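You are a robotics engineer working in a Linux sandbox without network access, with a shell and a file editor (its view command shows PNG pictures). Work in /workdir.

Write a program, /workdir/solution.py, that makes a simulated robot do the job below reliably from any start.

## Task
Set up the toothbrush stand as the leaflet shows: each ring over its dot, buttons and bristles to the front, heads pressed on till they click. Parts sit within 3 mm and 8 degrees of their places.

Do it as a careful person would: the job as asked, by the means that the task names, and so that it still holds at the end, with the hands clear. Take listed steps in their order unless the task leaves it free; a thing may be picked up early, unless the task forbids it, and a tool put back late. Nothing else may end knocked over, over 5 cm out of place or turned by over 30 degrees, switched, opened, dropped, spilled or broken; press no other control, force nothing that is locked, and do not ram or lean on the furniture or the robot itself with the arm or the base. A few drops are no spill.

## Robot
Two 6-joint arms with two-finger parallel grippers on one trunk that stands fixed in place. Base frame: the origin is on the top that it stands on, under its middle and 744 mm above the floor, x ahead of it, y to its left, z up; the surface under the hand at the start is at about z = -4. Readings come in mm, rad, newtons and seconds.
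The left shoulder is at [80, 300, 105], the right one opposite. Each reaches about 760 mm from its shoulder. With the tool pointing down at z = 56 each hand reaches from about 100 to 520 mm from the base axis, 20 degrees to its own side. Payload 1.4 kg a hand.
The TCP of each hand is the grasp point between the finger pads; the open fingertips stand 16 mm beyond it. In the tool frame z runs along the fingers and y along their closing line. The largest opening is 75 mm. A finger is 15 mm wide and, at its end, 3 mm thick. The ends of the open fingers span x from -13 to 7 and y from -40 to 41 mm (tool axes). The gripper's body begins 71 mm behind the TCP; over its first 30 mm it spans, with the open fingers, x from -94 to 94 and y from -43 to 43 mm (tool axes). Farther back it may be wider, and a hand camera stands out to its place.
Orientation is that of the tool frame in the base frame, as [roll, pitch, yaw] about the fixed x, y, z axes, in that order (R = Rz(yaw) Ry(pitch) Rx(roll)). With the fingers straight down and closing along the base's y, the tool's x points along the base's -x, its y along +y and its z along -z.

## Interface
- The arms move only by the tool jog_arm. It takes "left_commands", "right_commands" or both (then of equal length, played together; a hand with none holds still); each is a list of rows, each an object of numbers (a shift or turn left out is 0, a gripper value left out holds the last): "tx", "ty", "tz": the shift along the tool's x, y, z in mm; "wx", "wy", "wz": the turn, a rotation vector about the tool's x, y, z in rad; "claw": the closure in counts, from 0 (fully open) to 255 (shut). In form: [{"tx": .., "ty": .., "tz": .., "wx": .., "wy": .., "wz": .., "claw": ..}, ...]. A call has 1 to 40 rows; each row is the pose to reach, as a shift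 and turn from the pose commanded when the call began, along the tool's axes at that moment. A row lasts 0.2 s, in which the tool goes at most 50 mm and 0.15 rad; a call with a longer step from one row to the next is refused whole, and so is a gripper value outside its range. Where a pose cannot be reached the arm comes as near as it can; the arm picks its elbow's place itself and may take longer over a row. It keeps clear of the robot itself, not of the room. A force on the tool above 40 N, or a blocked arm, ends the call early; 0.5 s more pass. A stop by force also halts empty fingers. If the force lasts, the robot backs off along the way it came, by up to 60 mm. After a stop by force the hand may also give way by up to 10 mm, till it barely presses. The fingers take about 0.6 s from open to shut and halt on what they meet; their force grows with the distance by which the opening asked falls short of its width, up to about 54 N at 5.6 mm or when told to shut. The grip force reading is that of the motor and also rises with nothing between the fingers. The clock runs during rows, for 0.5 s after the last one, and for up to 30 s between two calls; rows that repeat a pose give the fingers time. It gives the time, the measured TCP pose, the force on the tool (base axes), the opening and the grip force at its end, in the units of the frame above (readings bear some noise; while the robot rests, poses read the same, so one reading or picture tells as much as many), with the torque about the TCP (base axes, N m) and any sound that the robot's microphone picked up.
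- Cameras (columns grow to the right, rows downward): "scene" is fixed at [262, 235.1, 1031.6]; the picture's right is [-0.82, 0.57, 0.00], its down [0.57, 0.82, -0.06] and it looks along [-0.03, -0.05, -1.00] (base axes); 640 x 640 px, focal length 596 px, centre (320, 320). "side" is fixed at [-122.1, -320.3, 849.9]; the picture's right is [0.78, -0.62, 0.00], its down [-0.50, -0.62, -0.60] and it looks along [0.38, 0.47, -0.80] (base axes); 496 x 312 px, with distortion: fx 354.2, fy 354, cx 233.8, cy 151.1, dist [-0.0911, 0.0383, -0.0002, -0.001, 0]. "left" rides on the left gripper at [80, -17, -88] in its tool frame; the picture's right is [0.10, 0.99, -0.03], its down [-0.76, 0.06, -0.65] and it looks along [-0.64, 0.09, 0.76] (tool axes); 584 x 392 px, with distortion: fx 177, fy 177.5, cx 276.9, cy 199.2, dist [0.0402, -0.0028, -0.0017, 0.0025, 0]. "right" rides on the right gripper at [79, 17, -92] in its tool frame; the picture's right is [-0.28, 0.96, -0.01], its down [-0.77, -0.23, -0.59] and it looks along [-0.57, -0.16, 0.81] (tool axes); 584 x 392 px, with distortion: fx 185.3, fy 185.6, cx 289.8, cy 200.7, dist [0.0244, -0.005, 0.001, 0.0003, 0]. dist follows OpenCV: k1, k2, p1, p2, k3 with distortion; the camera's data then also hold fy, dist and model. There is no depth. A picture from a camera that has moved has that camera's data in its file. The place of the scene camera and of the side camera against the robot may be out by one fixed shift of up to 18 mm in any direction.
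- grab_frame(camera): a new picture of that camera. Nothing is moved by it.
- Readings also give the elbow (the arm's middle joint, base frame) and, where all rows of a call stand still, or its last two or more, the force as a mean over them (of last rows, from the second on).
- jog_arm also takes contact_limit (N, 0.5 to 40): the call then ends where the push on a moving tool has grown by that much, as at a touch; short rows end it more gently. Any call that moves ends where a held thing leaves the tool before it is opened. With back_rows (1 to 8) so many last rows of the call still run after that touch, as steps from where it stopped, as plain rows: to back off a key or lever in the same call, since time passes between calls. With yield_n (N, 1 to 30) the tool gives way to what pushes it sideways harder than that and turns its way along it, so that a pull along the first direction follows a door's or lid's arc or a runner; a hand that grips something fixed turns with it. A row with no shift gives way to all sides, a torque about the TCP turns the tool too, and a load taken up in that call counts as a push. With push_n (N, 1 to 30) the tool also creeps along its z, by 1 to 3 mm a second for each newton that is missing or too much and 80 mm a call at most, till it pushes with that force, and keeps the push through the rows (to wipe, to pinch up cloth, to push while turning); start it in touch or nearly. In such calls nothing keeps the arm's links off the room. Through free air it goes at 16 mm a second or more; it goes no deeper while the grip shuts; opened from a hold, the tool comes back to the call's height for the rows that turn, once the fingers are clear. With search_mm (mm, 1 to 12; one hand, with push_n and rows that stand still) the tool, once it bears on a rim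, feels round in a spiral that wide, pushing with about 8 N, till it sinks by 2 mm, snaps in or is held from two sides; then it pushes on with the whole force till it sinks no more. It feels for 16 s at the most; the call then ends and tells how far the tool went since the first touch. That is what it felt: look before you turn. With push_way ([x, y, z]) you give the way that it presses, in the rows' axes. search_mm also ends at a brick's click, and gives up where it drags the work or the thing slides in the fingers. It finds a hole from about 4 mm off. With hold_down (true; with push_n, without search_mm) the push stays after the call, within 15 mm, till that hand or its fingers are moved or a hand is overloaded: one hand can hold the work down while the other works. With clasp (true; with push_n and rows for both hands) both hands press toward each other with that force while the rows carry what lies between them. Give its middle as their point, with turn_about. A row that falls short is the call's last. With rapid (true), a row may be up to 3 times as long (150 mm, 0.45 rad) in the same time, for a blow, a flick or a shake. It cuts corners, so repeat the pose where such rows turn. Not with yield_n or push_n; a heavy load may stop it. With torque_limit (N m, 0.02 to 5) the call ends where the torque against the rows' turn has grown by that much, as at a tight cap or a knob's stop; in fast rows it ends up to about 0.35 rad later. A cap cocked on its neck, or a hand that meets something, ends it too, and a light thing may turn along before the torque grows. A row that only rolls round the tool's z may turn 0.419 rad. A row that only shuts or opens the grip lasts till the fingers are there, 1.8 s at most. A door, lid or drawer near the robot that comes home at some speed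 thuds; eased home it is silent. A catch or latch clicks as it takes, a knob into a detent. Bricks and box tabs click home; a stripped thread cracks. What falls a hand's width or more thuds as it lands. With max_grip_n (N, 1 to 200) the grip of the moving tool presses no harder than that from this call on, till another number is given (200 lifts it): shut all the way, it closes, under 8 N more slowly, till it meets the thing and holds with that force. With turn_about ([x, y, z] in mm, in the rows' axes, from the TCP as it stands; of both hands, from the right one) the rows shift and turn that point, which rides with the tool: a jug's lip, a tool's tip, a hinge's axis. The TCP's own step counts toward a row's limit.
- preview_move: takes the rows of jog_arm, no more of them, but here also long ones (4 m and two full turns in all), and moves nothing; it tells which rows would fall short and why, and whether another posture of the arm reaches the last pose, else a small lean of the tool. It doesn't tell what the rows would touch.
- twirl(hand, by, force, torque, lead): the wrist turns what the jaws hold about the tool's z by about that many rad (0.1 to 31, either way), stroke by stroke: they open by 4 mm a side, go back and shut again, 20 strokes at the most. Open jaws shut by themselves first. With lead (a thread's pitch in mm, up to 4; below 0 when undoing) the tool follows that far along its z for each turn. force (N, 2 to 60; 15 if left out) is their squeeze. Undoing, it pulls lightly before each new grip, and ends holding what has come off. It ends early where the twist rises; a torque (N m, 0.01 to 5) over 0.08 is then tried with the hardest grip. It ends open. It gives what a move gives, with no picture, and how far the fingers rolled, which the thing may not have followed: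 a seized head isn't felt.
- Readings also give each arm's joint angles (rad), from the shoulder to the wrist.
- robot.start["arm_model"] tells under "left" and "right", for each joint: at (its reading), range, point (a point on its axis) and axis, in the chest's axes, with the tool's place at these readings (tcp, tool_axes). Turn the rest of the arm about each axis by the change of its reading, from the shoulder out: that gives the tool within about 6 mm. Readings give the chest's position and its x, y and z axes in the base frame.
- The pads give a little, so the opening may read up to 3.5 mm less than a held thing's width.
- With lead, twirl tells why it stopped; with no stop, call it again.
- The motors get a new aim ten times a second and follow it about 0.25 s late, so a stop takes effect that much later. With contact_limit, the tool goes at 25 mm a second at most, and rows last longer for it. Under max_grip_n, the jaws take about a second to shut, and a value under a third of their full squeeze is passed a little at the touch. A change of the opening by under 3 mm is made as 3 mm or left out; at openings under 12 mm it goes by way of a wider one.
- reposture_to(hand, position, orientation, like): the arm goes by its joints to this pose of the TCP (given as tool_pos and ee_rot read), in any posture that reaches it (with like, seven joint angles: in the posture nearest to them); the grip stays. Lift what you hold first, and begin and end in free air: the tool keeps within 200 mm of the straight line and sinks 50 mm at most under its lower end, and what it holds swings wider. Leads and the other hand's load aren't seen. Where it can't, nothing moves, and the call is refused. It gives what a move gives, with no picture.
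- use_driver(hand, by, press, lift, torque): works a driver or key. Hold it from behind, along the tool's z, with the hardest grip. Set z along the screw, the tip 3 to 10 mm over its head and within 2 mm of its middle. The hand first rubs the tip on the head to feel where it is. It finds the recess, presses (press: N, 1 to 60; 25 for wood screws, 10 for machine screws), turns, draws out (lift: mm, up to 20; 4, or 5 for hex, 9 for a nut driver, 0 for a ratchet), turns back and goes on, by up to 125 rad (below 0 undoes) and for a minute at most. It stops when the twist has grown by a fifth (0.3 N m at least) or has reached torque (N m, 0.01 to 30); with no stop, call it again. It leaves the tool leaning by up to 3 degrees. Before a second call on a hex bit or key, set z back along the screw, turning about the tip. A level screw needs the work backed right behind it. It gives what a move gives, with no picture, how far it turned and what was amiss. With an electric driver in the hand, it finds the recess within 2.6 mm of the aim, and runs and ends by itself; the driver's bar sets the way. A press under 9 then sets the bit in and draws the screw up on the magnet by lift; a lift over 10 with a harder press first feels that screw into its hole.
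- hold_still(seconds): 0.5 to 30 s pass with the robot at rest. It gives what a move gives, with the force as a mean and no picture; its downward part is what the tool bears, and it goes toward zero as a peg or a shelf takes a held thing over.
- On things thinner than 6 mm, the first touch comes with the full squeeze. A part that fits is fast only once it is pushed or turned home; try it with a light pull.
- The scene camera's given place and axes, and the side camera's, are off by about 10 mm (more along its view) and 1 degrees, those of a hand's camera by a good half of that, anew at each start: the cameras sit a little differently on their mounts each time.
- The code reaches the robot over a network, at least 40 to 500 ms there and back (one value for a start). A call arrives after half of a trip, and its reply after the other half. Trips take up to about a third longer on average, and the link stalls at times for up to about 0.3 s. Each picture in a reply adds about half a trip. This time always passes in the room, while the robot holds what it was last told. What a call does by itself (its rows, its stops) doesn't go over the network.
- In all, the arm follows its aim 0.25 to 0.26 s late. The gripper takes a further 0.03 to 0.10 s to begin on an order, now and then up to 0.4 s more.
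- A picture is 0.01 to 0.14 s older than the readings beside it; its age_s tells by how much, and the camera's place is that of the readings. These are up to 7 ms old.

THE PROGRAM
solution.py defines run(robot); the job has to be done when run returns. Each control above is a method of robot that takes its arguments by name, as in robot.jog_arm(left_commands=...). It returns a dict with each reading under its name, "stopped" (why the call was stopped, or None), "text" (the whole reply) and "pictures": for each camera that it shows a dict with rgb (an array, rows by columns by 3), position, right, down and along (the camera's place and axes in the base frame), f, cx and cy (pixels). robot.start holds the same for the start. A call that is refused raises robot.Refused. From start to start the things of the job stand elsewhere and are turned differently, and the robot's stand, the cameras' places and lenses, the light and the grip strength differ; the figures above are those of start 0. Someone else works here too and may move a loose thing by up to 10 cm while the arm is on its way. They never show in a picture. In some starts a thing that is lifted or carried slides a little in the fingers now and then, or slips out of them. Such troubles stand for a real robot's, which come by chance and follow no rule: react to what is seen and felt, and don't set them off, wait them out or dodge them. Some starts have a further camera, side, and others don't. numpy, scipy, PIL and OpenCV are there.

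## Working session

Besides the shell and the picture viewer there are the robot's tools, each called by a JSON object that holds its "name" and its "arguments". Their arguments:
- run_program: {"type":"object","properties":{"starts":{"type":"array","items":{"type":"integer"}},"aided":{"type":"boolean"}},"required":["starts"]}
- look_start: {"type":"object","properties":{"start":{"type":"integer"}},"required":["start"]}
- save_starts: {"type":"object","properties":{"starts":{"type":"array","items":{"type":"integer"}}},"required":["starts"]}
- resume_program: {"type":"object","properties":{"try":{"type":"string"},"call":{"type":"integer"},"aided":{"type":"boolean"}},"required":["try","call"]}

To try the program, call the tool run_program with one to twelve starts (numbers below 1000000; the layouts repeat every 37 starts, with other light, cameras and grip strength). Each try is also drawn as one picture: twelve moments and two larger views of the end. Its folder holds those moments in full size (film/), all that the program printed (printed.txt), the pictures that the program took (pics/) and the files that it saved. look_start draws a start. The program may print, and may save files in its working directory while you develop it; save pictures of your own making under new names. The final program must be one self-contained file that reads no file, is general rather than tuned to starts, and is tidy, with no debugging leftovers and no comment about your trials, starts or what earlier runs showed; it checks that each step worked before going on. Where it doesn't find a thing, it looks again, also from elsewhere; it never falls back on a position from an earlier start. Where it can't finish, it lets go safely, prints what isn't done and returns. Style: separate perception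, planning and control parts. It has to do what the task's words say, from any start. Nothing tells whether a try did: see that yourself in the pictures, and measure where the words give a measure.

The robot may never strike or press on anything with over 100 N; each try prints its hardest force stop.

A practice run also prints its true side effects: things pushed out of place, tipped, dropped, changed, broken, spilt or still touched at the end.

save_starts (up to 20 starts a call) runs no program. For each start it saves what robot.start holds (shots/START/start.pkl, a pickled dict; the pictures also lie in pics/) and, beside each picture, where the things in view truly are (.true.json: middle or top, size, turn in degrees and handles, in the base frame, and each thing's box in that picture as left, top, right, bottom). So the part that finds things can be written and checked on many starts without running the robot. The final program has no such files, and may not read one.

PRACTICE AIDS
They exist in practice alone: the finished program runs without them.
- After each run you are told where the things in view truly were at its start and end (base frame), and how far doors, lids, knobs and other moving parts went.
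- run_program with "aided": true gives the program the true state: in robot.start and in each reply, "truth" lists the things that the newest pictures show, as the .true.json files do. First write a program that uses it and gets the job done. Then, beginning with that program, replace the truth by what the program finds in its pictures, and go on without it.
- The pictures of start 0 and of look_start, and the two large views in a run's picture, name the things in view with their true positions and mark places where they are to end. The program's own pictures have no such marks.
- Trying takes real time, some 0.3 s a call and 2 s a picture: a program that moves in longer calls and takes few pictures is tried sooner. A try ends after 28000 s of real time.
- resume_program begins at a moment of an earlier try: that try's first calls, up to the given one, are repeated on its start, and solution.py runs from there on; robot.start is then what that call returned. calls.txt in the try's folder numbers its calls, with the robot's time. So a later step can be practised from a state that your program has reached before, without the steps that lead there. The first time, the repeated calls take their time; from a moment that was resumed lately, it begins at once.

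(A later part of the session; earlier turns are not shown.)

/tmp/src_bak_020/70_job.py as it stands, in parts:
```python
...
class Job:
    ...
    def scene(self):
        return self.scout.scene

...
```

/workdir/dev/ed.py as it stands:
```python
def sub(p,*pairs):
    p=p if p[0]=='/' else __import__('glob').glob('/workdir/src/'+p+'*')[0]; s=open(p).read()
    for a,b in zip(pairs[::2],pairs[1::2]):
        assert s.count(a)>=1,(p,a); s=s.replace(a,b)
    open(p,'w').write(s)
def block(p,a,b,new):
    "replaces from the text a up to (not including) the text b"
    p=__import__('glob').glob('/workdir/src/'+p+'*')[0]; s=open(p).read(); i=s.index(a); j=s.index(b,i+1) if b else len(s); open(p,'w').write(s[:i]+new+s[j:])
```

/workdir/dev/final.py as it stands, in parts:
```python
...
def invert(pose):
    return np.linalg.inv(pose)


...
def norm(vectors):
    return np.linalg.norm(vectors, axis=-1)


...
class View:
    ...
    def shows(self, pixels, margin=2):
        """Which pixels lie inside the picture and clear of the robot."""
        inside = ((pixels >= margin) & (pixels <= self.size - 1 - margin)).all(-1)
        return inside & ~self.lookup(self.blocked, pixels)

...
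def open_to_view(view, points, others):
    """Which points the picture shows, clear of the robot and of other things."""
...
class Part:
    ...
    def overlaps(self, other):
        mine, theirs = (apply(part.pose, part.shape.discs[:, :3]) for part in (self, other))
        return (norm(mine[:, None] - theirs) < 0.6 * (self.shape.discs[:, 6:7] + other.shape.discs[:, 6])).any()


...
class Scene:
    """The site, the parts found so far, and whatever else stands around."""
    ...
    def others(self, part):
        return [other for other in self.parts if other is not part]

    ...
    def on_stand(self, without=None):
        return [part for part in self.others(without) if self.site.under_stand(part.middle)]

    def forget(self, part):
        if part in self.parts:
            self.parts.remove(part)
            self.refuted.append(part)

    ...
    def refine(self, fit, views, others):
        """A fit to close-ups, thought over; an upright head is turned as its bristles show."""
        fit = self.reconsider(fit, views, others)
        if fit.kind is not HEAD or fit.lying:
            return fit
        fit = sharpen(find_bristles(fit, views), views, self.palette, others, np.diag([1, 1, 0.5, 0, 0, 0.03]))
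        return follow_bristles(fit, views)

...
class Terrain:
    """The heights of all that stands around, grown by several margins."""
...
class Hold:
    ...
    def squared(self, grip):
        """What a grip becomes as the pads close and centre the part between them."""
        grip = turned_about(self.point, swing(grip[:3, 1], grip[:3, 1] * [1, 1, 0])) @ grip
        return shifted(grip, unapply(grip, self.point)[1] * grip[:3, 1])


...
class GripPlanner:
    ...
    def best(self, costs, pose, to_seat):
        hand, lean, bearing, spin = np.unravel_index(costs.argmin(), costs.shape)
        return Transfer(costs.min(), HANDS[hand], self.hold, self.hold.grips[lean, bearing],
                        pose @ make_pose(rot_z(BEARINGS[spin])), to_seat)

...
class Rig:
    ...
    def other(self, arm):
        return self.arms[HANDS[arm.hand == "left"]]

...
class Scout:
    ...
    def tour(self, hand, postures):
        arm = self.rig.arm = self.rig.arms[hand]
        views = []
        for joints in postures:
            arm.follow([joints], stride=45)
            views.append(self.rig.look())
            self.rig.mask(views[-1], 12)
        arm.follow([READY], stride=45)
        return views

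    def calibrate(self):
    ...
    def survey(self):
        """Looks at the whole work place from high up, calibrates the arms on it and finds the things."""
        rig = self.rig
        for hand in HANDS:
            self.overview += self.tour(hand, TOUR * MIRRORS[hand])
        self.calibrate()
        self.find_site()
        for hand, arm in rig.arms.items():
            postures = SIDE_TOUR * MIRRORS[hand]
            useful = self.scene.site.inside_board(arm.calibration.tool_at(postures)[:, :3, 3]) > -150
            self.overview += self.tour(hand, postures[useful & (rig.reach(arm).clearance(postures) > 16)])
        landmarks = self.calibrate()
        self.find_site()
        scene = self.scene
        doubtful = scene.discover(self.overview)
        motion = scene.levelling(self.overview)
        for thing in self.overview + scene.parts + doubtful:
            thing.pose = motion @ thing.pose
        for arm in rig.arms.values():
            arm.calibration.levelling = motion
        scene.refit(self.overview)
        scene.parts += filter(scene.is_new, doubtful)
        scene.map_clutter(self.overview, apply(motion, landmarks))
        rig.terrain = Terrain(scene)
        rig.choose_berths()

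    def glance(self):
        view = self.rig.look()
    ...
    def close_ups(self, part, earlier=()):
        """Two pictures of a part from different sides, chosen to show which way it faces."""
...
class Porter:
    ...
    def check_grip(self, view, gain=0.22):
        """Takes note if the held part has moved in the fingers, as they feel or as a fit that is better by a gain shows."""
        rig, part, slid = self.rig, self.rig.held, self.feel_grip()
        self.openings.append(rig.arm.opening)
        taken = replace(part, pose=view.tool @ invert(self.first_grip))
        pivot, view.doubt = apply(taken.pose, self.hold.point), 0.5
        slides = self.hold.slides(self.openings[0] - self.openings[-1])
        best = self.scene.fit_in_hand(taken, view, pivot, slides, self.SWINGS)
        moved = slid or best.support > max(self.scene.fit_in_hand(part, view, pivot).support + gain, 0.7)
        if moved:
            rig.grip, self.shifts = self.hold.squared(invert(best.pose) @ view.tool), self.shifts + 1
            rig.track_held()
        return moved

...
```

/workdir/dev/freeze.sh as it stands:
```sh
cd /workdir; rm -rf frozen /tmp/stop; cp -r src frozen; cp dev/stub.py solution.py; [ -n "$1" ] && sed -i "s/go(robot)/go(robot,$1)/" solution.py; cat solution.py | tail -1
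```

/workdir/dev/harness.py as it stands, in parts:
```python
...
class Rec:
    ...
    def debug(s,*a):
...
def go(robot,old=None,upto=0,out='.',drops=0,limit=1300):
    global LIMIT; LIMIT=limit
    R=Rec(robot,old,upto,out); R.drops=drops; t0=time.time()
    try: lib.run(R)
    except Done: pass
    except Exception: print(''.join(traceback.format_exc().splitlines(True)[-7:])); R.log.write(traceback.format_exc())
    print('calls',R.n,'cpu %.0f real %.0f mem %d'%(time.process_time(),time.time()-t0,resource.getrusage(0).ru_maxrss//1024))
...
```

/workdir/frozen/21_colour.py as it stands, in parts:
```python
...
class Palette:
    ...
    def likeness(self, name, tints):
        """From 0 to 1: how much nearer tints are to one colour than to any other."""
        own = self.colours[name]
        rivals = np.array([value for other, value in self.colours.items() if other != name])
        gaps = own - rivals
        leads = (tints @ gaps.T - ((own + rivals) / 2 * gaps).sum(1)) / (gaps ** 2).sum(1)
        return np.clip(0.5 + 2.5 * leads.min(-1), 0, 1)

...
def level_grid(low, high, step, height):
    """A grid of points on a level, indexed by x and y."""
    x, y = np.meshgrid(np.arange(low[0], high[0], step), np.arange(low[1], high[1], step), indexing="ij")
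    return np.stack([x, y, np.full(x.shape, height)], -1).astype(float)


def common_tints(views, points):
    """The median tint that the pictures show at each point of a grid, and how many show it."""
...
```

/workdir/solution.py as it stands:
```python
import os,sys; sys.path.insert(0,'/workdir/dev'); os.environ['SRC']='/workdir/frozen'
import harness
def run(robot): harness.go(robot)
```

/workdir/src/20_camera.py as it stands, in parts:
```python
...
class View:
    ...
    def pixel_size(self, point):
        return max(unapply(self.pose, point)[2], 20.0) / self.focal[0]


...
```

```bash
cd /workdir/dev && python - <<'E'
from ed import *
sub('65','''            rig.grip, self.shifts = self.hold.squared(invert(best.pose) @ view.tool), self.shifts + 1
''','''            self.shifts += slid or norm((best.pose - part.pose)[:3, 3]) > 6
            rig.grip = self.hold.squared(invert(best.pose) @ view.tool)
''','''"""Takes note if the held part has moved in the fingers, as they feel or as a fit that is better by a gain shows."""''',
'''"""Whether the part has moved in the fingers, by their opening or by a fit that gains enough; notes its place."""''')
sub('60','''        rig.terrain = Terrain(scene)
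        debug("survey"''','''        rig.terrain = Terrain(scene)
        for guess in filter(rig.terrain.buries, doubtful):
            scene.forget(guess)
        debug("survey"''','''        views = []
        for needed in (Scene.SURE - 0.05, least):
            views += self.close_ups(part, views)
            debug("examine", views, self.scene, part)
            fresh = self.scene.refine(fit(views), views, self.scene.others(part))
            debug("   found", fresh)
            if fresh.score > needed:
''','''        views, others = [], self.scene.others(part)
        neighbours = [other for other in others if other not in self.scene.on_stand() and not other.overlaps(part)]
        for needed in (Scene.SURE - 0.05, least):
            views += self.close_ups(part, views)
            debug("examine", views, self.scene, part)
            fresh = self.scene.refine(fit(views), views, others)
            debug("   found", fresh)
            if fresh.score > needed and not any(map(fresh.overlaps, neighbours)):
''')
E
python build.py; sed -n 1120p final.py; (timeout 550 python t46.py 0 > /tmp/a.txt 2>&1 & timeout 550 python t46.py 1 > /tmp/b.txt 2>&1; wait); cut -c1-200 /tmp/a.txt /tmp/b.txt | tail -20
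```

```text
unused ['force']
undefined []
lines 2621 long [1120]
        worth = open_to_view(view, points[2], others) * open_to_view(view, points[7], others) / view.pixel_size(points[2, 0]) ** 2
t3 [1.0, -0.3] |ha L1 |ha L1 |ha L1 |ri L3 |ri L3 |ri L3 |he R5 |he R6 rest[140. -65.  35.] L2 |he R6 rest[ 290. -125.   44.] R2 |co L1 |co R2 |co R2 |cu R1 |cu L8 rest[185. 580.  23.]LY L1 20s
t1 [1.3, -0.0] |ha L1 |ha L1 |ha L1 |ri L2 |ri L4 |ri L2 |he L3 |he L3 |he R3 |co L1 |co L2 |co R2 |cu L1 |cu L1 12s
t4 [1.3, -0.6] |ha L1 |ha L1 |ha L1 |ri L2 |ri L3 |ri L2 |he R3 |he R3 |he R3 |co R2 |co R1 |co R2 |cu L1 |cu R1 12s
t9 [1.3, -0.3] |ha L1 |ha L1 |ha L2 |ri L2 |ri L2 |ri L2 |he R3 |he R4 |he R3 |co L2 |co R1 |co R1 |cu L1 |cu L1 12s
19 [1.3, -0.6] |ha L1 |ha L1 |ha L1 |ri L3 |ri L3 |ri L3 |he R7 |he R3 |he R7 rest[ 350. -140.   35.] R2 |co R2 |co R2 |co R4 |cu L1 |cu R1 24s
21 [1.3, -1.3] |ha L1 |ha L2 |ha L1 |ri L3 |ri L3 |ri L3 |he R3 |he R4 |he R6 rest[ 335. -185.   38.] R2 |co R2 |co R1 |co R1 |cu L1 |cu R1 15s
24 [1.3, -1.3] |ha R2 |ha L2 |ha L4 |ri R3 |ri R3 |ri R3 |he R4 |he R2 |he R7 rest[ 440. -245.   42.] R2 |co R1 |co R1 |co R5 rest[ 350. -425.   19.] R1 |cu R1 |cu R1 20s
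13 [1.3, -1.3] |ha R1 |ha R1 |ha R1 |ri R2 |ri R3 |ri R2 |he R3 |he R6 rest[ 275. -125.   35.] R2 |he R3 |co R2 |co R5 rest[ 230. -110.   13.] R1 |co R5 rest[ 380. -245.   11.]LY R2 |cu R1 |cu R1 19s
t2 [1.0, -0.6] |ha L1 |ha L2 |ha L3 |ri L3 |ri L3 |ri L2 |he R3 |he R4 |he R6 rest[ 245. -155.   37.] R2 |co L1 |co R1 |co R1 |cu L1 |cu R1 13s
t5 [1.0, -0.3] |ha L1 |ha L2 |ha L4 |ri L3 |ri L3 |ri L2 |he R4 |he R6 |he R4 |co L2 |co R2 |co R3 |cu R1 |cu L1 16s
12 [1.3, -0.3] |ha L1 |ha L4 |ha L2 |ri L2 |ri L3 |ri L6 rest[335. 385.   7.] L3 |he L3 |he R3 |he R3 |co L1 |co L2 |co L6 rest[350. 295.  16.] L1 |cu L1 |cu L1 17s
20 [1.3, -1.3] |ha R1 |ha R2 |ha R5 |ri R3 |ri R3 |ri R3 |he R2 |he R6 rest[245. -50.  45.] R2 |he R6 rest[245. -50.  45.] R2 |co R1 |co R1 |co R1 |cu R1 |cu R1 13s
23 [1.3, -1.3] |ha R1 |ha R3 |ha R4 |ri R2 |ri R2 |ri R2 |he R3 |he R4 |he R4 |co R1 |co R1 |co R3 |cu R1 |cu R1 11s
30 [1.3, -1.3] |ha L1 |ha L2 |ha L4 |ri L3 |ri L3 |ri L2 |he R2 |he R3 |he R7 rest[ 365. -245.   45.] R2 |co R1 |co R1 |co R6 rest[ 380. -245.   20.]LY R3 |cu L1 |cu R1 21s
```

```bash
cd /workdir/dev && python - <<'E'
from ed import *
sub('24','''        worth = open_to_view(view, points[2], others) * open_to_view(view, points[7], others) / view.pixel_size(points[2, 0]) ** 2
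''','''        worth = open_to_view(view, points[2], others) * open_to_view(view, points[7], others)
        worth = worth / view.pixel_size(points[2, 0]) ** 2
''')
E
cd ..; rm -f /tmp/heads.pkl /tmp/stop; df -h /workdir | tail -1; du -sh runs; sh dev/freeze.sh; cat solution.py; cat dev/trace.py | head -30
```

```text
/dev/vda        252G   13G   69G  16% /
11G	runs
def run(robot): harness.go(robot)
import os,sys; sys.path.insert(0,'/workdir/dev'); os.environ['SRC']='/workdir/frozen'
import harness
def run(robot): harness.go(robot)
"prints when things moved (aided runs): trace.py run [first last]"
from harness import *
it=stream(f'/workdir/runs/{sys.argv[1]}/calls.pkl'); s=next(it); known=[]; a,b=(map(int,sys.argv[2:4]) if len(sys.argv)>2 else (0,0)); last=s
for i,(n,k,r) in enumerate(it,1):
    if 'left_tool_pos' in r: last=r
    h='left' if 'left_commands' in k or 'left' in k.values() else 'right'; tcp=np.array(last[h+'_tool_pos']); out=''; T=[t for t in r.get('truth') or [] if 'yaw' in t]; free=list(known); new=[]
    for t in T:
        m=[o for o in free if o['name']==t['name'] and norm(np.subtract(o['centre'],t['centre']))<(0.5 if a<=i<=b else 2.5) and abs(wrap(np.radians(o['yaw']-t['yaw'])))<.1]
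        if m: free.remove(m[0])
        else: new.append(t)
    for t in new:
        m=[o for o in free if o['name']==t['name']]; cnt=sum(o['name']==t['name'] for o in known)
        if not m or (i<80 and cnt<{'handle':3,'head':3,'cover':3,'cup':2,'ring':1,'stand':1}.get(t['name'].split()[-1],9)): known.append(dict(t)); continue
        o=min(m,key=lambda o:norm(np.subtract(o['centre'],t['centre'])))
        if a<=i<=b or norm(tcp-t['centre'])>45: out+=f" | {t['name'].split()[-1]} {np.int_(o['centre'])}->{np.int_(t['centre'])} y{o['yaw']:.0f}->{t['yaw']:.0f} t{t['tilt']}"
        o.update(t)
    if out or a<=i<=b: print(i,n[:4],h[0],len(k.get(h+'_commands',[])),last['t'],tcp.round(1),last[h+'_wrist_force'],last[h+'_gripper_width'],out,r.get('heard') or '',r.get('stopped') or '')
```

{"name": "run_program", "arguments": {"starts": [4,7,9,2,56,50], "aided": true}}

```text
start 4: the program ran to its end; ended at 1860 s after 691 calls; force stops 0; side effects: none; picture: runs/026_start4/film.png
truly, at the start (base frame, mm): toothbrush handle middle [269.0, 348.0, 79.0], turned -47.0 degrees; pink ring middle [311.0, 244.0, 12.0], turned 162.0 degrees; brush cover middle [-6.0, -128.0, 12.0], turned 7.0 degrees; toothbrush handle middle [338.0, 337.0, 79.0], turned -31.0 degrees; teal ring middle [266.0, 244.0, 12.0], turned 25.0 degrees; brush cover middle [118.0, -29.0, 12.0], turned -53.0 degrees; toothbrush handle middle [406.0, 326.0, 79.0], turned 91.0 degrees; yellow ring middle [416.0, 235.0, 12.0], turned -95.0 degrees; brush cover middle [337.0, -186.0, 21.0], turned -1.0 degrees; mint rinsing cup middle [369.0, -6.0, 44.0], turned 26.0 degrees; mint rinsing cup middle [435.0, -179.0, 44.0], turned -173.0 degrees; brush head middle [179.0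, -204.0, 42.0], turned -66.0 degrees; brush head middle [262.0, -225.0, 42.0], turned -54.0 degrees; brush head middle [316.0, -220.0, 42.0], turned -44.0 degrees; toothbrush work board middle [420.0, 29.0, 10.0], turned -99.0 degrees; toothbrush stand middle [265.0, 53.0, 26.0], turned -99.0 degrees
truly, at the end (base frame, mm): toothbrush handle middle [276.0, 52.0, 96.0], turned -99.0 degrees; pink ring middle [284.0, 104.0, 144.0], turned -153.0 degrees; brush cover middle [274.0, 53.0, 207.0], turned -93.0 degrees; toothbrush handle middle [267.0, 1.0, 96.0], turned -99.0 degrees; teal ring middle [276.0, 52.0, 144.0], turned 68.0 degrees; brush cover middle [118.0, -29.0, 12.0], turned -53.0 degrees; toothbrush handle middle [283.0, 103.0, 96.0], turned -99.0 degrees; yellow ring middle [267.0, 1.0, 144.0], turned -149.0 degrees; brush cover middle [281.0, 103.0, 207.0], turned 79.0 degrees; mint rinsing cup middle [284.0, 169.0, 61.0], turned 39.0 degrees; mint rinsing cup middle [247.0, -62.0, 61.0], turned -119.0 degrees; brush head middle [299.0, -99.0, 15.0], turned 144.0 degrees; brush head middle [274.0, 52.0, 183.0], turned -100.0 degrees; brush head middle [282.0, 103.0, 183.0], turned -99.0 degrees; blue pyjama shorts middle [213.0, -494.0, 31.0], its own corners (two of the hem, then the upper outer ends) [[195.0, -540.0, 1.0], [313.0, -553.0, 1.0], [343.0, -447.0, 4.0], [200.0, -398.0, 2.0]], the middle of its top edge [292.0, -485.0, 1.0], 18% lying open; green coupling middle [259.0, 597.0, 17.0], turned -113.0 degrees
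[129] white handle (middle): the left arm was stopped: stopped in row 8 (left hand): the held thing left the tool; the commanded pose is
[364] white head (middle): the right arm was stopped: stopped in row 16 (right hand): the held thing left the tool; the commanded pose i
[518] white head (right): the part cannot be gripped where it is
[526] white head (right): the part cannot be gripped where it is
[530] white head (right): the part cannot be gripped where it is
[538] white head (right): the part cannot be gripped where it is
[691] Not done: white head (right), blue cover (right).
calls 691 cpu 302 real 1918 mem 444

start 7: the program ran to its end; ended at 1136 s after 530 calls; force stops 0; side effects: none; picture: runs/026_start7/film.png
truly, at the start (base frame, mm): toothbrush handle middle [159.0, 451.0, 82.0], turned 153.0 degrees; pink ring middle [237.0, 386.0, 10.0], turned -162.0 degrees; brush cover middle [221.0, -205.0, 20.0], turned -95.0 degrees; toothbrush handle middle [233.0, 458.0, 82.0], turned 140.0 degrees; teal ring middle [316.0, 392.0, 10.0], turned -164.0 degrees; brush cover middle [343.0, -240.0, 11.0], turned 70.0 degrees; toothbrush handle middle [306.0, 465.0, 82.0], turned -35.0 degrees; yellow ring middle [192.0, 361.0, 10.0], turned -140.0 degrees; brush cover middle [422.0, -100.0, 20.0], turned -170.0 degrees; mint rinsing cup middle [396.0, 163.0, 44.0], turned -154.0 degrees; mint rinsing cup middle [349.0, 21.0, 44.0], turned -9.0 degrees; brush head middle [230.0, -152.0, 42.0], turned -140.0 degrees; brush head middle [285.0, -146.0, 42.0], turned 2.0 degrees; brush head middle [375.0, -138.0, 42.0], turned -115.0 degrees; blue pyjama shorts middle [329.0, -397.0, 30.0], its own corners (two of the hem, then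 the upper outer ends) [[323.0, -445.0, -2.0], [440.0, -429.0, -2.0], [444.0, -319.0, 1.0], [293.0, -307.0, 0.0]], the middle of its top edge [403.0, -369.0, -2.0], 19% lying open; toothbrush leaflet middle [560.0, 236.0, 137.0], turned -85.0 degrees
truly, at the end (base frame, mm): toothbrush handle middle [244.0, 146.0, 100.0], turned -85.0 degrees; pink ring middle [237.0, 386.0, 10.0], turned -162.0 degrees; brush cover middle [247.0, 91.0, 218.0], turned -81.0 degrees; toothbrush handle middle [249.0, 91.0, 100.0], turned -84.0 degrees; teal ring middle [244.0, 146.0, 152.0], turned 69.0 degrees; brush cover middle [343.0, -240.0, 11.0], turned 70.0 degrees; toothbrush handle middle [384.0, 557.0, 9.0], turned 101.0 degrees; yellow ring middle [249.0, 91.0, 152.0], turned 46.0 degrees; brush cover middle [242.0, 147.0, 218.0], turned -91.0 degrees; mint rinsing cup middle [221.0, 269.0, 62.0], turned -111.0 degrees; mint rinsing cup middle [244.0, 20.0, 62.0], turned -48.0 degrees; brush head middle [247.0, 91.0, 192.0], turned -85.0 degrees; brush head middle [285.0, -146.0, 42.0], turned 2.0 degrees; brush head middle [243.0, 146.0, 192.0], turned -87.0 degrees; blue pyjama shorts middle [329.0, -397.0, 30.0], its own corners (two of the hem, then the upper outer ends) [[323.0, -445.0, -2.0], [440.0, -429.0, -2.0], [444.0, -319.0, 1.0], [293.0, -307.0, 0.0]], the middle of its top edge [403.0, -369.0, -2.0], 19% lying open; green coupling middle [133.0, 642.0, 14.0], turned -37.0 degrees
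[128] white handle (middle): the left arm was stopped: stopped in row 6 (left hand): the held thing left the tool; the commanded pose is
[175] white handle (left): the part cannot be gripped where it is
[179] white handle (left): the part cannot be gripped where it is
[183] white handle (left): the part cannot be gripped where it is
[187] white handle (left): the part cannot be gripped where it is
[191] white handle (left): the part cannot be gripped where it is
[530] Not done: white handle (left), pink ring (left), white head (left), blue cover (left).
calls 530 cpu 117 real 1205 mem 425

start 9: the program ran to its end; ended at 1370 s after 607 calls; force stops 0; side effects: none; picture: runs/026_start9/film.png
truly, at the start (base frame, mm): toothbrush handle middle [231.0, 392.0, 75.0], turned 135.0 degrees; pink ring middle [219.0, 328.0, 6.0], turned -173.0 degrees; brush cover middle [337.0, -142.0, 15.0], turned -16.0 degrees; toothbrush handle middle [301.0, 391.0, 75.0], turned 64.0 degrees; teal ring middle [350.0, 321.0, 6.0], turned -59.0 degrees; brush cover middle [194.0, -26.0, 15.0], turned -176.0 degrees; toothbrush handle middle [372.0, 390.0, 75.0], turned -167.0 degrees; yellow ring middle [277.0, 302.0, 6.0], turned -100.0 degrees; brush cover middle [419.0, -105.0, 15.0], turned -37.0 degrees; mint rinsing cup middle [440.0, 189.0, 39.0], turned 158.0 degrees; mint rinsing cup middle [444.0, 21.0, 39.0], turned -101.0 degrees; brush head middle [211.0, -226.0, 37.0], turned -112.0 degrees; brush head middle [287.0, -191.0, 37.0], turned -39.0 degrees; brush head middle [340.0, -186.0, 37.0], turned -106.0 degrees; blue pyjama shorts middle [296.0, -456.0, 26.0], its own corners (two of the hem, then the upper outer ends) [[285.0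, -503.0, -5.0], [403.0, -500.0, -5.0], [419.0, -391.0, -2.0], [270.0, -363.0, -4.0]], the middle of its top edge [373.0, -436.0, -5.0], 19% lying open; toothbrush work board middle [428.0, 91.0, 4.0], turned -91.0 degrees
truly, at the end (base frame, mm): toothbrush handle middle [280.0, 94.0, 92.0], turned -90.0 degrees; pink ring middle [280.0, 147.0, 141.0], turned 82.0 degrees; brush cover middle [277.0, 95.0, 205.0], turned 49.0 degrees; toothbrush handle middle [279.0, 41.0, 92.0], turned -91.0 degrees; teal ring middle [279.0, 94.0, 141.0], turned -58.0 degrees; brush cover middle [279.0, 146.0, 205.0], turned 154.0 degrees; toothbrush handle middle [280.0, 146.0, 92.0], turned -91.0 degrees; yellow ring middle [279.0, 41.0, 141.0], turned -48.0 degrees; brush cover middle [276.0, 41.0, 205.0], turned 38.0 degrees; mint rinsing cup middle [266.0, -26.0, 56.0], turned 172.0 degrees; mint rinsing cup middle [269.0, 212.0, 56.0], turned -125.0 degrees; brush head middle [279.0, 146.0, 181.0], turned -88.0 degrees; brush head middle [278.0, 94.0, 181.0], turned -91.0 degrees; brush head middle [277.0, 41.0, 181.0], turned -88.0 degrees; blue pyjama shorts middle [296.0, -456.0, 26.0], its own corners (two of the hem, then the upper outer ends) [[285.0, -503.0, -5.0], [403.0, -500.0, -5.0], [419.0, -391.0, -2.0], [270.0, -363.0, -4.0]], the middle of its top edge [373.0, -436.0, -5.0], 19% lying open; green coupling middle [202.0, 573.0, 10.0], turned -101.0 degrees
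[607] The toothbrush stand is set up.
calls 607 cpu 122 real 1588 mem 426

start 2: the program ran to its end; ended at 1594 s after 647 calls; force stops 0; side effects: none; picture: runs/026_start2/film.png
truly, at the start (base frame, mm): toothbrush handle middle [315.0, 372.0, 73.0], turned -168.0 degrees; pink ring middle [341.0, 267.0, 4.0], turned -19.0 degrees; brush cover middle [138.0, -93.0, 5.0], turned -30.0 degrees; toothbrush handle middle [386.0, 359.0, 73.0], turned -128.0 degrees; teal ring middle [290.0, 309.0, 4.0], turned 9.0 degrees; brush cover middle [328.0, -155.0, 13.0], turned -136.0 degrees; toothbrush handle middle [456.0, 346.0, 73.0], turned 137.0 degrees; yellow ring middle [456.0, 255.0, 4.0], turned 163.0 degrees; brush cover middle [369.0, -123.0, 13.0], turned 20.0 degrees; mint rinsing cup middle [498.0, 136.0, 37.0], turned -112.0 degrees; mint rinsing cup middle [431.0, -50.0, 37.0], turned 59.0 degrees; brush head middle [210.0, -201.0, 35.0], turned -146.0 degrees; brush head middle [286.0, -207.0, 35.0], turned -127.0 degrees; brush head middle [354.0, -256.0, 35.0], turned -107.0 degrees; blue pyjama shorts middle [245.0, -479.0, 24.0], its own corners (two of the hem, then the upper outer ends) [[226.0, -524.0, -8.0], [344.0, -540.0, -7.0], [377.0, -435.0, -4.0], [234.0, -383.0, -6.0]], the middle of its top edge [324.0, -472.0, -7.0], 19% lying open; toothbrush stand middle [304.0, 68.0, 19.0], turned -100.0 degrees
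truly, at the end (base frame, mm): toothbrush handle middle [315.0, 66.0, 91.0], turned -100.0 degrees; pink ring middle [325.0, 119.0, 141.0], turned 40.0 degrees; brush cover middle [324.0, 119.0, 205.0], turned 57.0 degrees; toothbrush handle middle [306.0, 14.0, 91.0], turned -100.0 degrees; teal ring middle [315.0, 66.0, 141.0], turned 43.0 degrees; brush cover middle [313.0, 66.0, 205.0], turned -116.0 degrees; toothbrush handle middle [325.0, 118.0, 91.0], turned -99.0 degrees; yellow ring middle [306.0, 14.0, 141.0], turned 116.0 degrees; brush cover middle [304.0, 14.0, 205.0], turned 39.0 degrees; mint rinsing cup middle [326.0, 185.0, 54.0], turned -167.0 degrees; mint rinsing cup middle [283.0, -51.0, 54.0], turned 101.0 degrees; brush head middle [313.0, 66.0, 180.0], turned -100.0 degrees; brush head middle [323.0, 119.0, 180.0], turned -100.0 degrees; brush head middle [304.0, 14.0, 180.0], turned -100.0 degrees; blue pyjama shorts middle [245.0, -479.0, 24.0], its own corners (two of the hem, then the upper outer ends) [[226.0, -524.0, -8.0], [344.0, -540.0, -7.0], [377.0, -435.0, -4.0], [234.0, -383.0, -6.0]], the middle of its top edge [324.0, -472.0, -7.0], 19% lying open; green coupling middle [317.0, 551.0, 8.0], turned -110.0 degrees
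[647] The toothbrush stand is set up.
calls 647 cpu 124 real 1748 mem 415

start 56: the program ran to its end; ended at 1428 s after 693 calls; force stops 0; side effects: none; picture: runs/026_start56/film.png
truly, at the start (base frame, mm): toothbrush handle middle [287.0, 362.0, 73.0], turned 152.0 degrees; pink ring middle [285.0, 302.0, 3.0], turned -158.0 degrees; brush cover middle [163.0, -306.0, 1.0], turned 177.0 degrees; toothbrush handle middle [358.0, 351.0, 73.0], turned 109.0 degrees; teal ring middle [425.0, 231.0, 3.0], turned 104.0 degrees; brush cover middle [310.0, -209.0, 12.0], turned 44.0 degrees; toothbrush handle middle [430.0, 341.0, 73.0], turned 50.0 degrees; yellow ring middle [352.0, 285.0, 3.0], turned 125.0 degrees; brush cover middle [359.0, -38.0, 12.0], turned -35.0 degrees; mint rinsing cup middle [470.0, 98.0, 37.0], turned -58.0 degrees; mint rinsing cup middle [423.0, -192.0, 37.0], turned 94.0 degrees; brush head middle [209.0, -240.0, 34.0], turned -73.0 degrees; brush head middle [280.0, -231.0, 34.0], turned -107.0 degrees; brush head middle [314.0, -261.0, 34.0], turned -129.0 degrees; blue pyjama shorts middle [247.0, -495.0, 23.0], its own corners (two of the hem, then the upper outer ends) [[230.0, -541.0, -9.0], [347.0, -552.0, -9.0], [377.0, -446.0, -5.0], [233.0, -399.0, -7.0]], the middle of its top edge [326.0, -485.0, -8.0], 19% lying open; orange coupling middle [378.0, 523.0, 7.0], turned -108.0 degrees
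truly, at the end (base frame, mm): toothbrush handle middle [297.0, 52.0, 91.0], turned -99.0 degrees; pink ring middle [306.0, 106.0, 141.0], turned 88.0 degrees; brush cover middle [286.0, 0.0, 206.0], turned -22.0 degrees; toothbrush handle middle [289.0, -1.0, 91.0], turned -99.0 degrees; teal ring middle [297.0, 52.0, 141.0], turned 65.0 degrees; brush cover middle [303.0, 107.0, 206.0], turned 43.0 degrees; toothbrush handle middle [305.0, 106.0, 91.0], turned -98.0 degrees; yellow ring middle [289.0, -1.0, 141.0], turned 130.0 degrees; brush cover middle [295.0, 53.0, 206.0], turned -36.0 degrees; mint rinsing cup middle [304.0, 174.0, 54.0], turned -103.0 degrees; mint rinsing cup middle [267.0, -65.0, 54.0], turned 130.0 degrees; brush head middle [287.0, -1.0, 181.0], turned -99.0 degrees; brush head middle [296.0, 52.0, 181.0], turned -99.0 degrees; brush head middle [304.0, 106.0, 181.0], turned -98.0 degrees; blue pyjama shorts middle [247.0, -495.0, 23.0], its own corners (two of the hem, then the upper outer ends) [[230.0, -541.0, -9.0], [347.0, -552.0, -9.0], [377.0, -446.0, -5.0], [233.0, -399.0, -7.0]], the middle of its top edge [326.0, -485.0, -8.0], 19% lying open; green coupling middle [285.0, 537.0, 7.0], turned -108.0 degrees
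[472] blue cover (left): the blue cover seems to have been moved
[693] The toothbrush stand is set up.
calls 693 cpu 133 real 1619 mem 428

start 50: the program ran to its end; ended at 130 s after 76 calls; force stops 0; side effects: none; picture: runs/026_start50/film.png
truly, at the start (base frame, mm): toothbrush handle middle [218.0, -30.0, 72.0], turned 36.0 degrees; pink ring middle [258.0, -124.0, 3.0], turned 161.0 degrees; brush cover middle [31.0, -455.0, 3.0], turned 65.0 degrees; toothbrush handle middle [289.0, -39.0, 72.0], turned 37.0 degrees; teal ring middle [357.0, -148.0, 3.0], turned -153.0 degrees; brush cover middle [75.0, -692.0, 3.0], turned 101.0 degrees; toothbrush handle middle [360.0, -47.0, 72.0], turned 38.0 degrees; yellow ring middle [200.0, -111.0, 3.0], turned 73.0 degrees; brush cover middle [351.0, -588.0, 12.0], turned -53.0 degrees; mint rinsing cup middle [379.0, -354.0, 36.0], turned -99.0 degrees; mint rinsing cup middle [300.0, -532.0, 36.0], turned 129.0 degrees; brush head middle [147.0, -643.0, 34.0], turned -96.0 degrees; brush head middle [204.0, -654.0, 34.0], turned -44.0 degrees; brush head middle [280.0, -666.0, 34.0], turned -120.0 degrees; dosing pump middle [484.0, 376.0, 54.0], turned -97.0 degrees; toothbrush work board middle [387.0, -353.0, 1.0], turned -97.0 degrees
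truly, at the end (base frame, mm): toothbrush handle middle [218.0, -30.0, 72.0], turned 36.0 degrees; pink ring middle [258.0, -124.0, 3.0], turned 161.0 degrees; brush cover middle [31.0, -455.0, 3.0], turned 65.0 degrees; toothbrush handle middle [289.0, -39.0, 72.0], turned 37.0 degrees; teal ring middle [357.0, -148.0, 3.0], turned -153.0 degrees; brush cover middle [75.0, -692.0, 3.0], turned 101.0 degrees; toothbrush handle middle [360.0, -47.0, 72.0], turned 38.0 degrees; yellow ring middle [200.0, -111.0, 3.0], turned 73.0 degrees; brush cover middle [351.0, -588.0, 12.0], turned -53.0 degrees; mint rinsing cup middle [379.0, -354.0, 36.0], turned -99.0 degrees; mint rinsing cup middle [300.0, -532.0, 36.0], turned 129.0 degrees; brush head middle [147.0, -643.0, 34.0], turned -96.0 degrees; brush head middle [204.0, -654.0, 34.0], turned -44.0 degrees; brush head middle [280.0, -666.0, 34.0], turned -120.0 degrees; toothbrush stand middle [226.0, -334.0, 18.0], turned -97.0 degrees; blue coupling middle [296.0, 256.0, 7.0], turned -95.0 degrees
[76] Nothing is done: the stand is not in sight.
calls 76 cpu 13 real 128 mem 346
```

```bash
cd /workdir && grep -v "lower\|press" runs/026_start4/log.txt | awk '$1>=120 && $1<=215 || $1>=355 && $1<=385 || $1>=510 && $1<=530' | cut -c1-150 | grep -v "examine\|watch\|target\|hover\|down\|in hand" ; echo; grep -v "lower\|press" runs/026_start7/log.txt | awk '$1>=120 && $1<=180' | cut -c1-150 | grep -v "examine\|watch\|target\|hover\|down\|in hand"; cat dev/show.py
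```

```text
125 at grip white handle [270 350  80] y-137 t0 s0.71 {d[1.  1.6 1.2] dy-0 t0} 0.36 [-0.5  0.7  0.8]
126 gripped 21.80 25.21 [ 0.1 -0.5  2.6]
127 lifted None white handle [269 348 108] y-137 t0 s0.71 {d[ 0.7 -0.2  0.5] dy1 t1} 21.80
128 HEARD None stopped in row 8 (left hand): the held thing left the tool; the commanded pose is now the measured one
129 PRINT white handle (middle): the left arm was stopped: stopped in row 8 (left hand): the held thing left the tool; the commanded pose is now the m
134 search [319. 270.  19.]
134    guess white handle [316 288  80] y-161 t0 s0.77 {d[0.  0.6 0.6] dy0 t0}
138    found white handle [315 287  81] y-161 t0 s0.69 {d[-0.9  0.1  1.8] dy-0 t0}
142    found white handle [316 287  80] y-161 t0 s0.76 {d[-0.3  0.4  1.4] dy-0 t0}
142 plan white handle (middle) left 0.88 True
148 at grip white handle [316 287  80] y-161 t0 s0.77 {d[-0.4  0.3  1.4] dy-0 t0} 0.95 [-1.   0.   0.8]
149 gripped 21.80 25.21 [0.  0.  0.8]
150 lifted None white handle [314 287 108] y-161 t1 s0.77 {d[-0.   1.   1.8] dy-0 t1} 21.80
169    found white handle [275  52  97] y171 t0 s0.63 {d[-1.2  0.5  1.2] dy-0 t0}
169 verify white handle (middle) [ 0.24 -0.06  0.39] -0.20
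173    found white handle [407 327  79] y2 t0 s0.55 {d[ 0.5  1.3 -0.4] dy1 t0}
173 plan white handle (left) left 0.86 True
184 at grip white handle [406 327  79] y2 t0 s0.77 {d[0.4 1.3 0. ] dy1 t0} 0.77 [-0.4 -0.9  0.9]
185 gripped 22.40 25.21 [-0.4 -0.5  0.7]
186 lifted None white handle [404 327 106] y2 t1 s0.77 {d[-0.7  1.   0.3] dy1 t1} 22.40
206    found white handle [283 103  97] y170 t0 s0.58 {d[-0.   0.1  0.6] dy0 t0}
206 verify white handle (left) [ 0.    0.54 -0.18] -0.97
210    found yellow ring [415 236  13] y0 t0 s0.77 {d[-0.8  0.7  0.8] t0}
210 plan yellow ring (right) left 2.70 True
360 at grip white head [ 180 -204   43] y-156 t0 s0.74 {d[0.7 0.5 1.2] dy0 t0} 2.05 [ 0.8 -0.5  0.4]
361 gripped 12.50 13.99 [0.7 0.2 0.3]
362 lifted None white head [ 181 -204   69] y-156 t1 s0.74 {d[ 1.2 -0.6  0.9] dy-1 t0} 12.50
363 HEARD thud stopped in row 16 (right hand): the held thing left the tool; the commanded pose is now the measured one
364 PRINT white head (middle): the right arm was stopped: stopped in row 16 (right hand): the held thing left the tool; the commanded pose is now the 
369 search [281. -43.  36.]
369    guess white head [-56  68  29] y20 t98 s0.65 {d[-338.   -35.4 -153.7] dy-151 t1}
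380 search [281. -43.  36.]
380    guess white head [-56  68  29] y20 t98 s0.65 {d[-338.   -35.4 -153.7] dy-151 t1}
384    found white head [-37  53   9] y44 t90 s0.14 {d[-319.1  -49.6 -174.2] dy-127 t1}
512    found white head [276  51 184] y170 t0 s0.63 {d[ 1.6 -1.2  1.1] dy-0 t0}
512 verify white head (middle) [-0.71  1.53  0.04] -1.17
518    found white head [622 452   9] y-93 t90 s0.58 {d[ 339.8  349.4 -174. ] dy96 t0}
518 PRINT white head (right): the part cannot be gripped where it is
522    found white head [620 451   9] y-94 t91 s0.42 {d[ 337.6  348.1 -173.7] dy95 t0}
526    found white head [622 451   8] y-96 t90 s0.37 {d[ 339.5  348.5 -174.7] dy93 t0}
526 PRINT white head (right): the part cannot be gripped where it is
530    found white head [623 454   9] y-93 t90 s0.63 {d[ 340.8  351.  -174.3] dy96 t0}
530 PRINT white head (right): the part cannot be gripped where it is

124 at grip white handle [306 466  82] y-124 t0 s0.79 {d[0.1 0.8 0.3] dy1 t0} 0.84 [0.8 0.4 0.8]
125 gripped 23.80 26.88 [-0.1  0.4  3.6]
126 lifted None white handle [305 464 110] y-124 t1 s0.79 {d[-0.7 -0.3  0.5] dy1 t1} 23.80
127 HEARD None stopped in row 6 (left hand): the held thing left the tool; the commanded pose is now the measured one
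128 PRINT white handle (middle): the left arm was stopped: stopped in row 6 (left hand): the held thing left the tool; the commanded pose is now the m
133 search [312. 464.  17.]
133    guess white handle [383 556  10] y103 t91 s0.76 {d[-1.1 -0.9  1.1] dy92 t91}
137    found white handle [384 556  10] y112 t91 s0.77 {d[-0.5 -0.5  0.6] dy101 t91}
141    found white handle [158 451  83] y63 t0 s0.63 {d[-1.2 -0.2  0.5] dy-0 t0}
141 plan white handle (middle) left 1.12 True
148 at grip white handle [158 451  82] y63 t0 s0.76 {d[-1.  -0.1  0.5] dy-0 t0} 0.54 [ 0.2 -0.5  0.3]
149 gripped 23.80 26.88 [0.1 0.4 0.5]
150 lifted None white handle [157 450 112] y63 t0 s0.76 {d[-1.8 -1.5  0.2] dy-0 t0} 23.80
171    found white handle [244 146 100] y-175 t0 s0.64 {d[ 0.1 -0.6  0.5] dy0 t0}
171 verify white handle (middle) [ 0.1  -0.26  0.22] -0.07
175    found white handle [343 549  10] y-94 t87 s0.71 {d[-41.2  -8.3   1.4] dy-105 t91}
175 PRINT white handle (left): the part cannot be gripped where it is
179    found white handle [383 557  10] y102 t91 s0.88 {d[-1.3 -0.4  0.6] dy91 t91}
179 PRINT white handle (left): the part cannot be gripped where it is
"show.py run label n... : overlays of the part in those snaps"
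from harness import *
ims=[];L=[]; a=sys.argv; full='full' in a; ns=[int(x) for x in a[3:] if x.isdigit()]
for l,n,V,S,p,T in snaps(a[1],tuple(a[2].split(','))):
    if n in ns:
        for v in V[-2:]:
            Q=[p] if p else S.parts; pts=np.vstack([apply(q.pose,q.shape.outline(unapply(q.pose,v.eye))[0]) for q in Q])
            if full:
                im=v.rgb.copy()
                for u in v.project(pts[::3]): cv2.circle(im,(int(u[0]),int(u[1])),0,(0,255,0))
                ims.append(im[::-1,::-1])
            else: ims.append(overlay(v,pts[::2],300,25))
            L.append(f'{l} {n}')
montage(ims,min(len(ims),2 if full else 4),'a.png',1,L)
```

View /workdir/runs/026_start50/film.png

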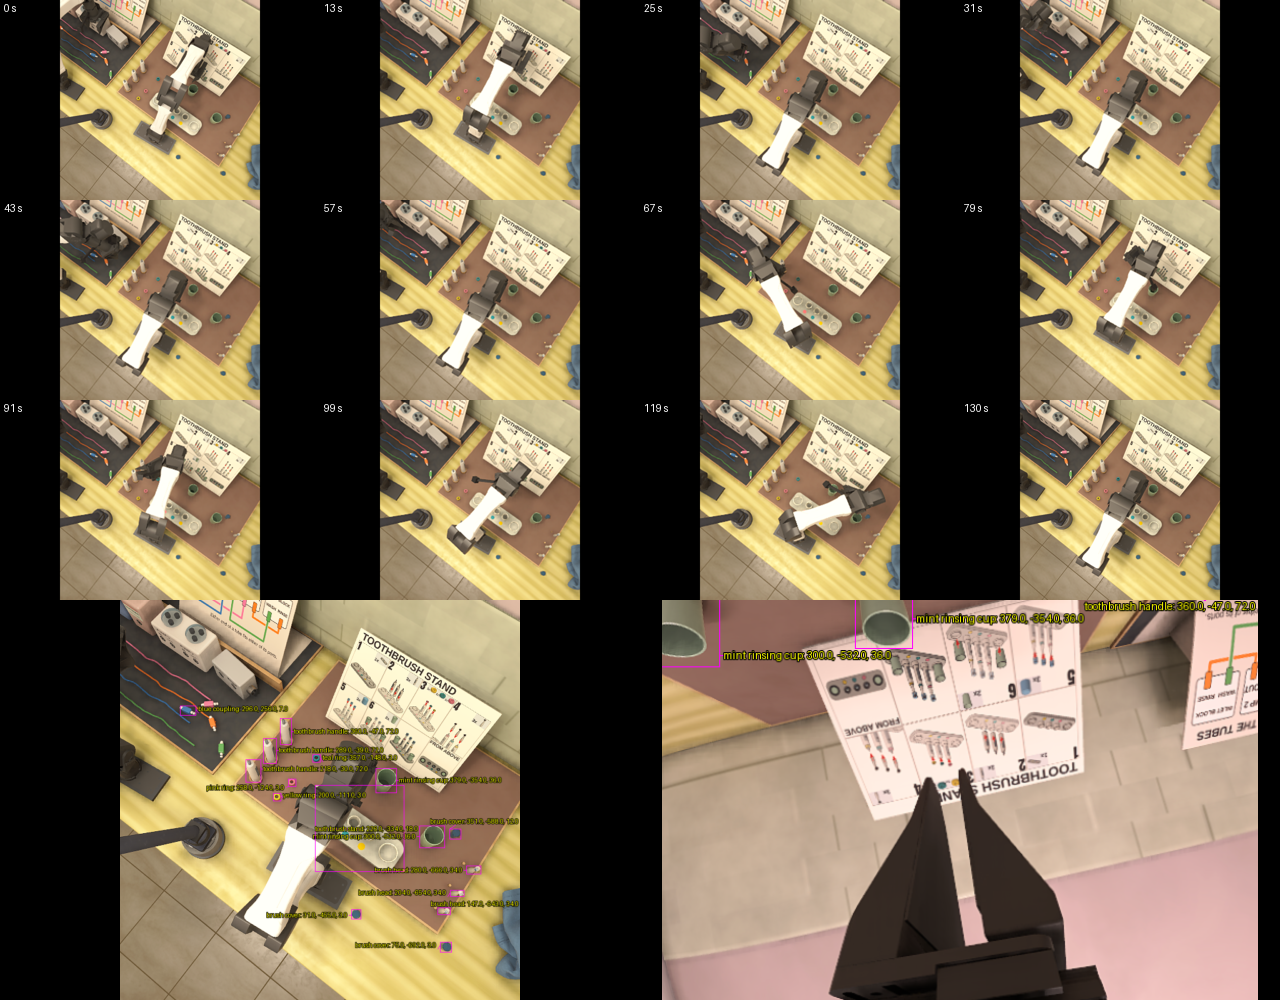

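```bash
cd /workdir/dev && cat > t81.py <<'E'
from harness import *
import lib
orig=lib.find_stand
def spy(views,palette):
    r=orig(views,palette); print('find_stand',len(views),r is not None,palette.white)
    if r is None:
        pickle.dump((views,palette),open('/tmp/fs.pkl','wb'))
        grid=level_grid((40,-650),(600,650),3.,PLATE_TOP); tints,counts=common_tints(views,grid); L=palette.likeness('white',tints)
        im=np.clip(np.exp(np.dstack([tints[...,0],0*L,tints[...,1]])+10*tints[...,2:])*200,0,255).astype(np.uint8)
        cv2.imwrite('../pics/a.png',cv2.resize(np.vstack([im[::-1,::-1,::-1],np.dstack([L*255,L*255,(counts>1)*L*255])[::-1,::-1].astype(np.uint8)]),None,fx=2,fy=2))
        for p in [(226,-334),(226,-400),(235,-260),(330,-250),(100,-550)]:
            i,j=int((p[0]-40)/3),int((p[1]+650)/3); print(p,tints[i,j].round(2),counts[i,j],L[i,j])
    return r
lib.find_stand=spy
os.makedirs('/tmp/replay',exist_ok=True); go(None,sys.argv[1],200,'/tmp/replay')
E
python t81.py 026_start50; sed -n 61,77p ../src/21_colour.py
```

```text
find_stand 28 True {'left': array([ 0.05, -0.12,  0.54], dtype=float32), 'right': array([ 0.15, -0.04,  0.53], dtype=float32)}
find_stand 32 False {'left': array([ 0.05, -0.12,  0.54], dtype=float32), 'right': array([ 0.15, -0.02,  0.54], dtype=float32)}
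(226, -334) [ 0.03 -0.1  -0.11] 7 0.30118322
(226, -400) [ 0.03 -0.08 -0.07] 7 0.9923691
(235, -260) [-0.   -0.04 -0.01] 11 1.0
(330, -250) [ 0.21 -0.12 -0.06] 12 0.0
(100, -550) [ 0.07 -0.39 -0.01] 2 0.0
[76] Nothing is done: the stand is not in sight.
calls 76 cpu 11 real 11 mem 402
def level_grid(low, high, step, height):
    """A grid of points on a level, indexed by x and y."""
    x, y = np.meshgrid(np.arange(low[0], high[0], step), np.arange(low[1], high[1], step), indexing="ij")
    return np.stack([x, y, np.full(x.shape, height)], -1).astype(float)


def common_tints(views, points):
    """The median tint that the pictures show at each point of a grid, and how many show it."""
    layers = np.full((len(views),) + points.shape, np.inf, np.float32)
    for layer, view in zip(layers, views):
        pixels, sight = view.project(points), view.eye - points
        seen = view.shows(pixels) & (sight[..., 2] > 0.25 * norm(sight)) & (norm(sight) < 3 * view.focal[0])
        layer[seen] = view.sample(view.tints, pixels, cv2.INTER_LINEAR)[seen]
    counts = np.isfinite(layers[..., 0]).sum(0)
    layers.sort(0)
    middle = [np.take_along_axis(layers, index[None, ..., None], 0)[0] for index in ((counts - 1) // 2, counts // 2)]
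    return np.nan_to_num((middle[0] + middle[1]) / 2, posinf=0.0), counts
```

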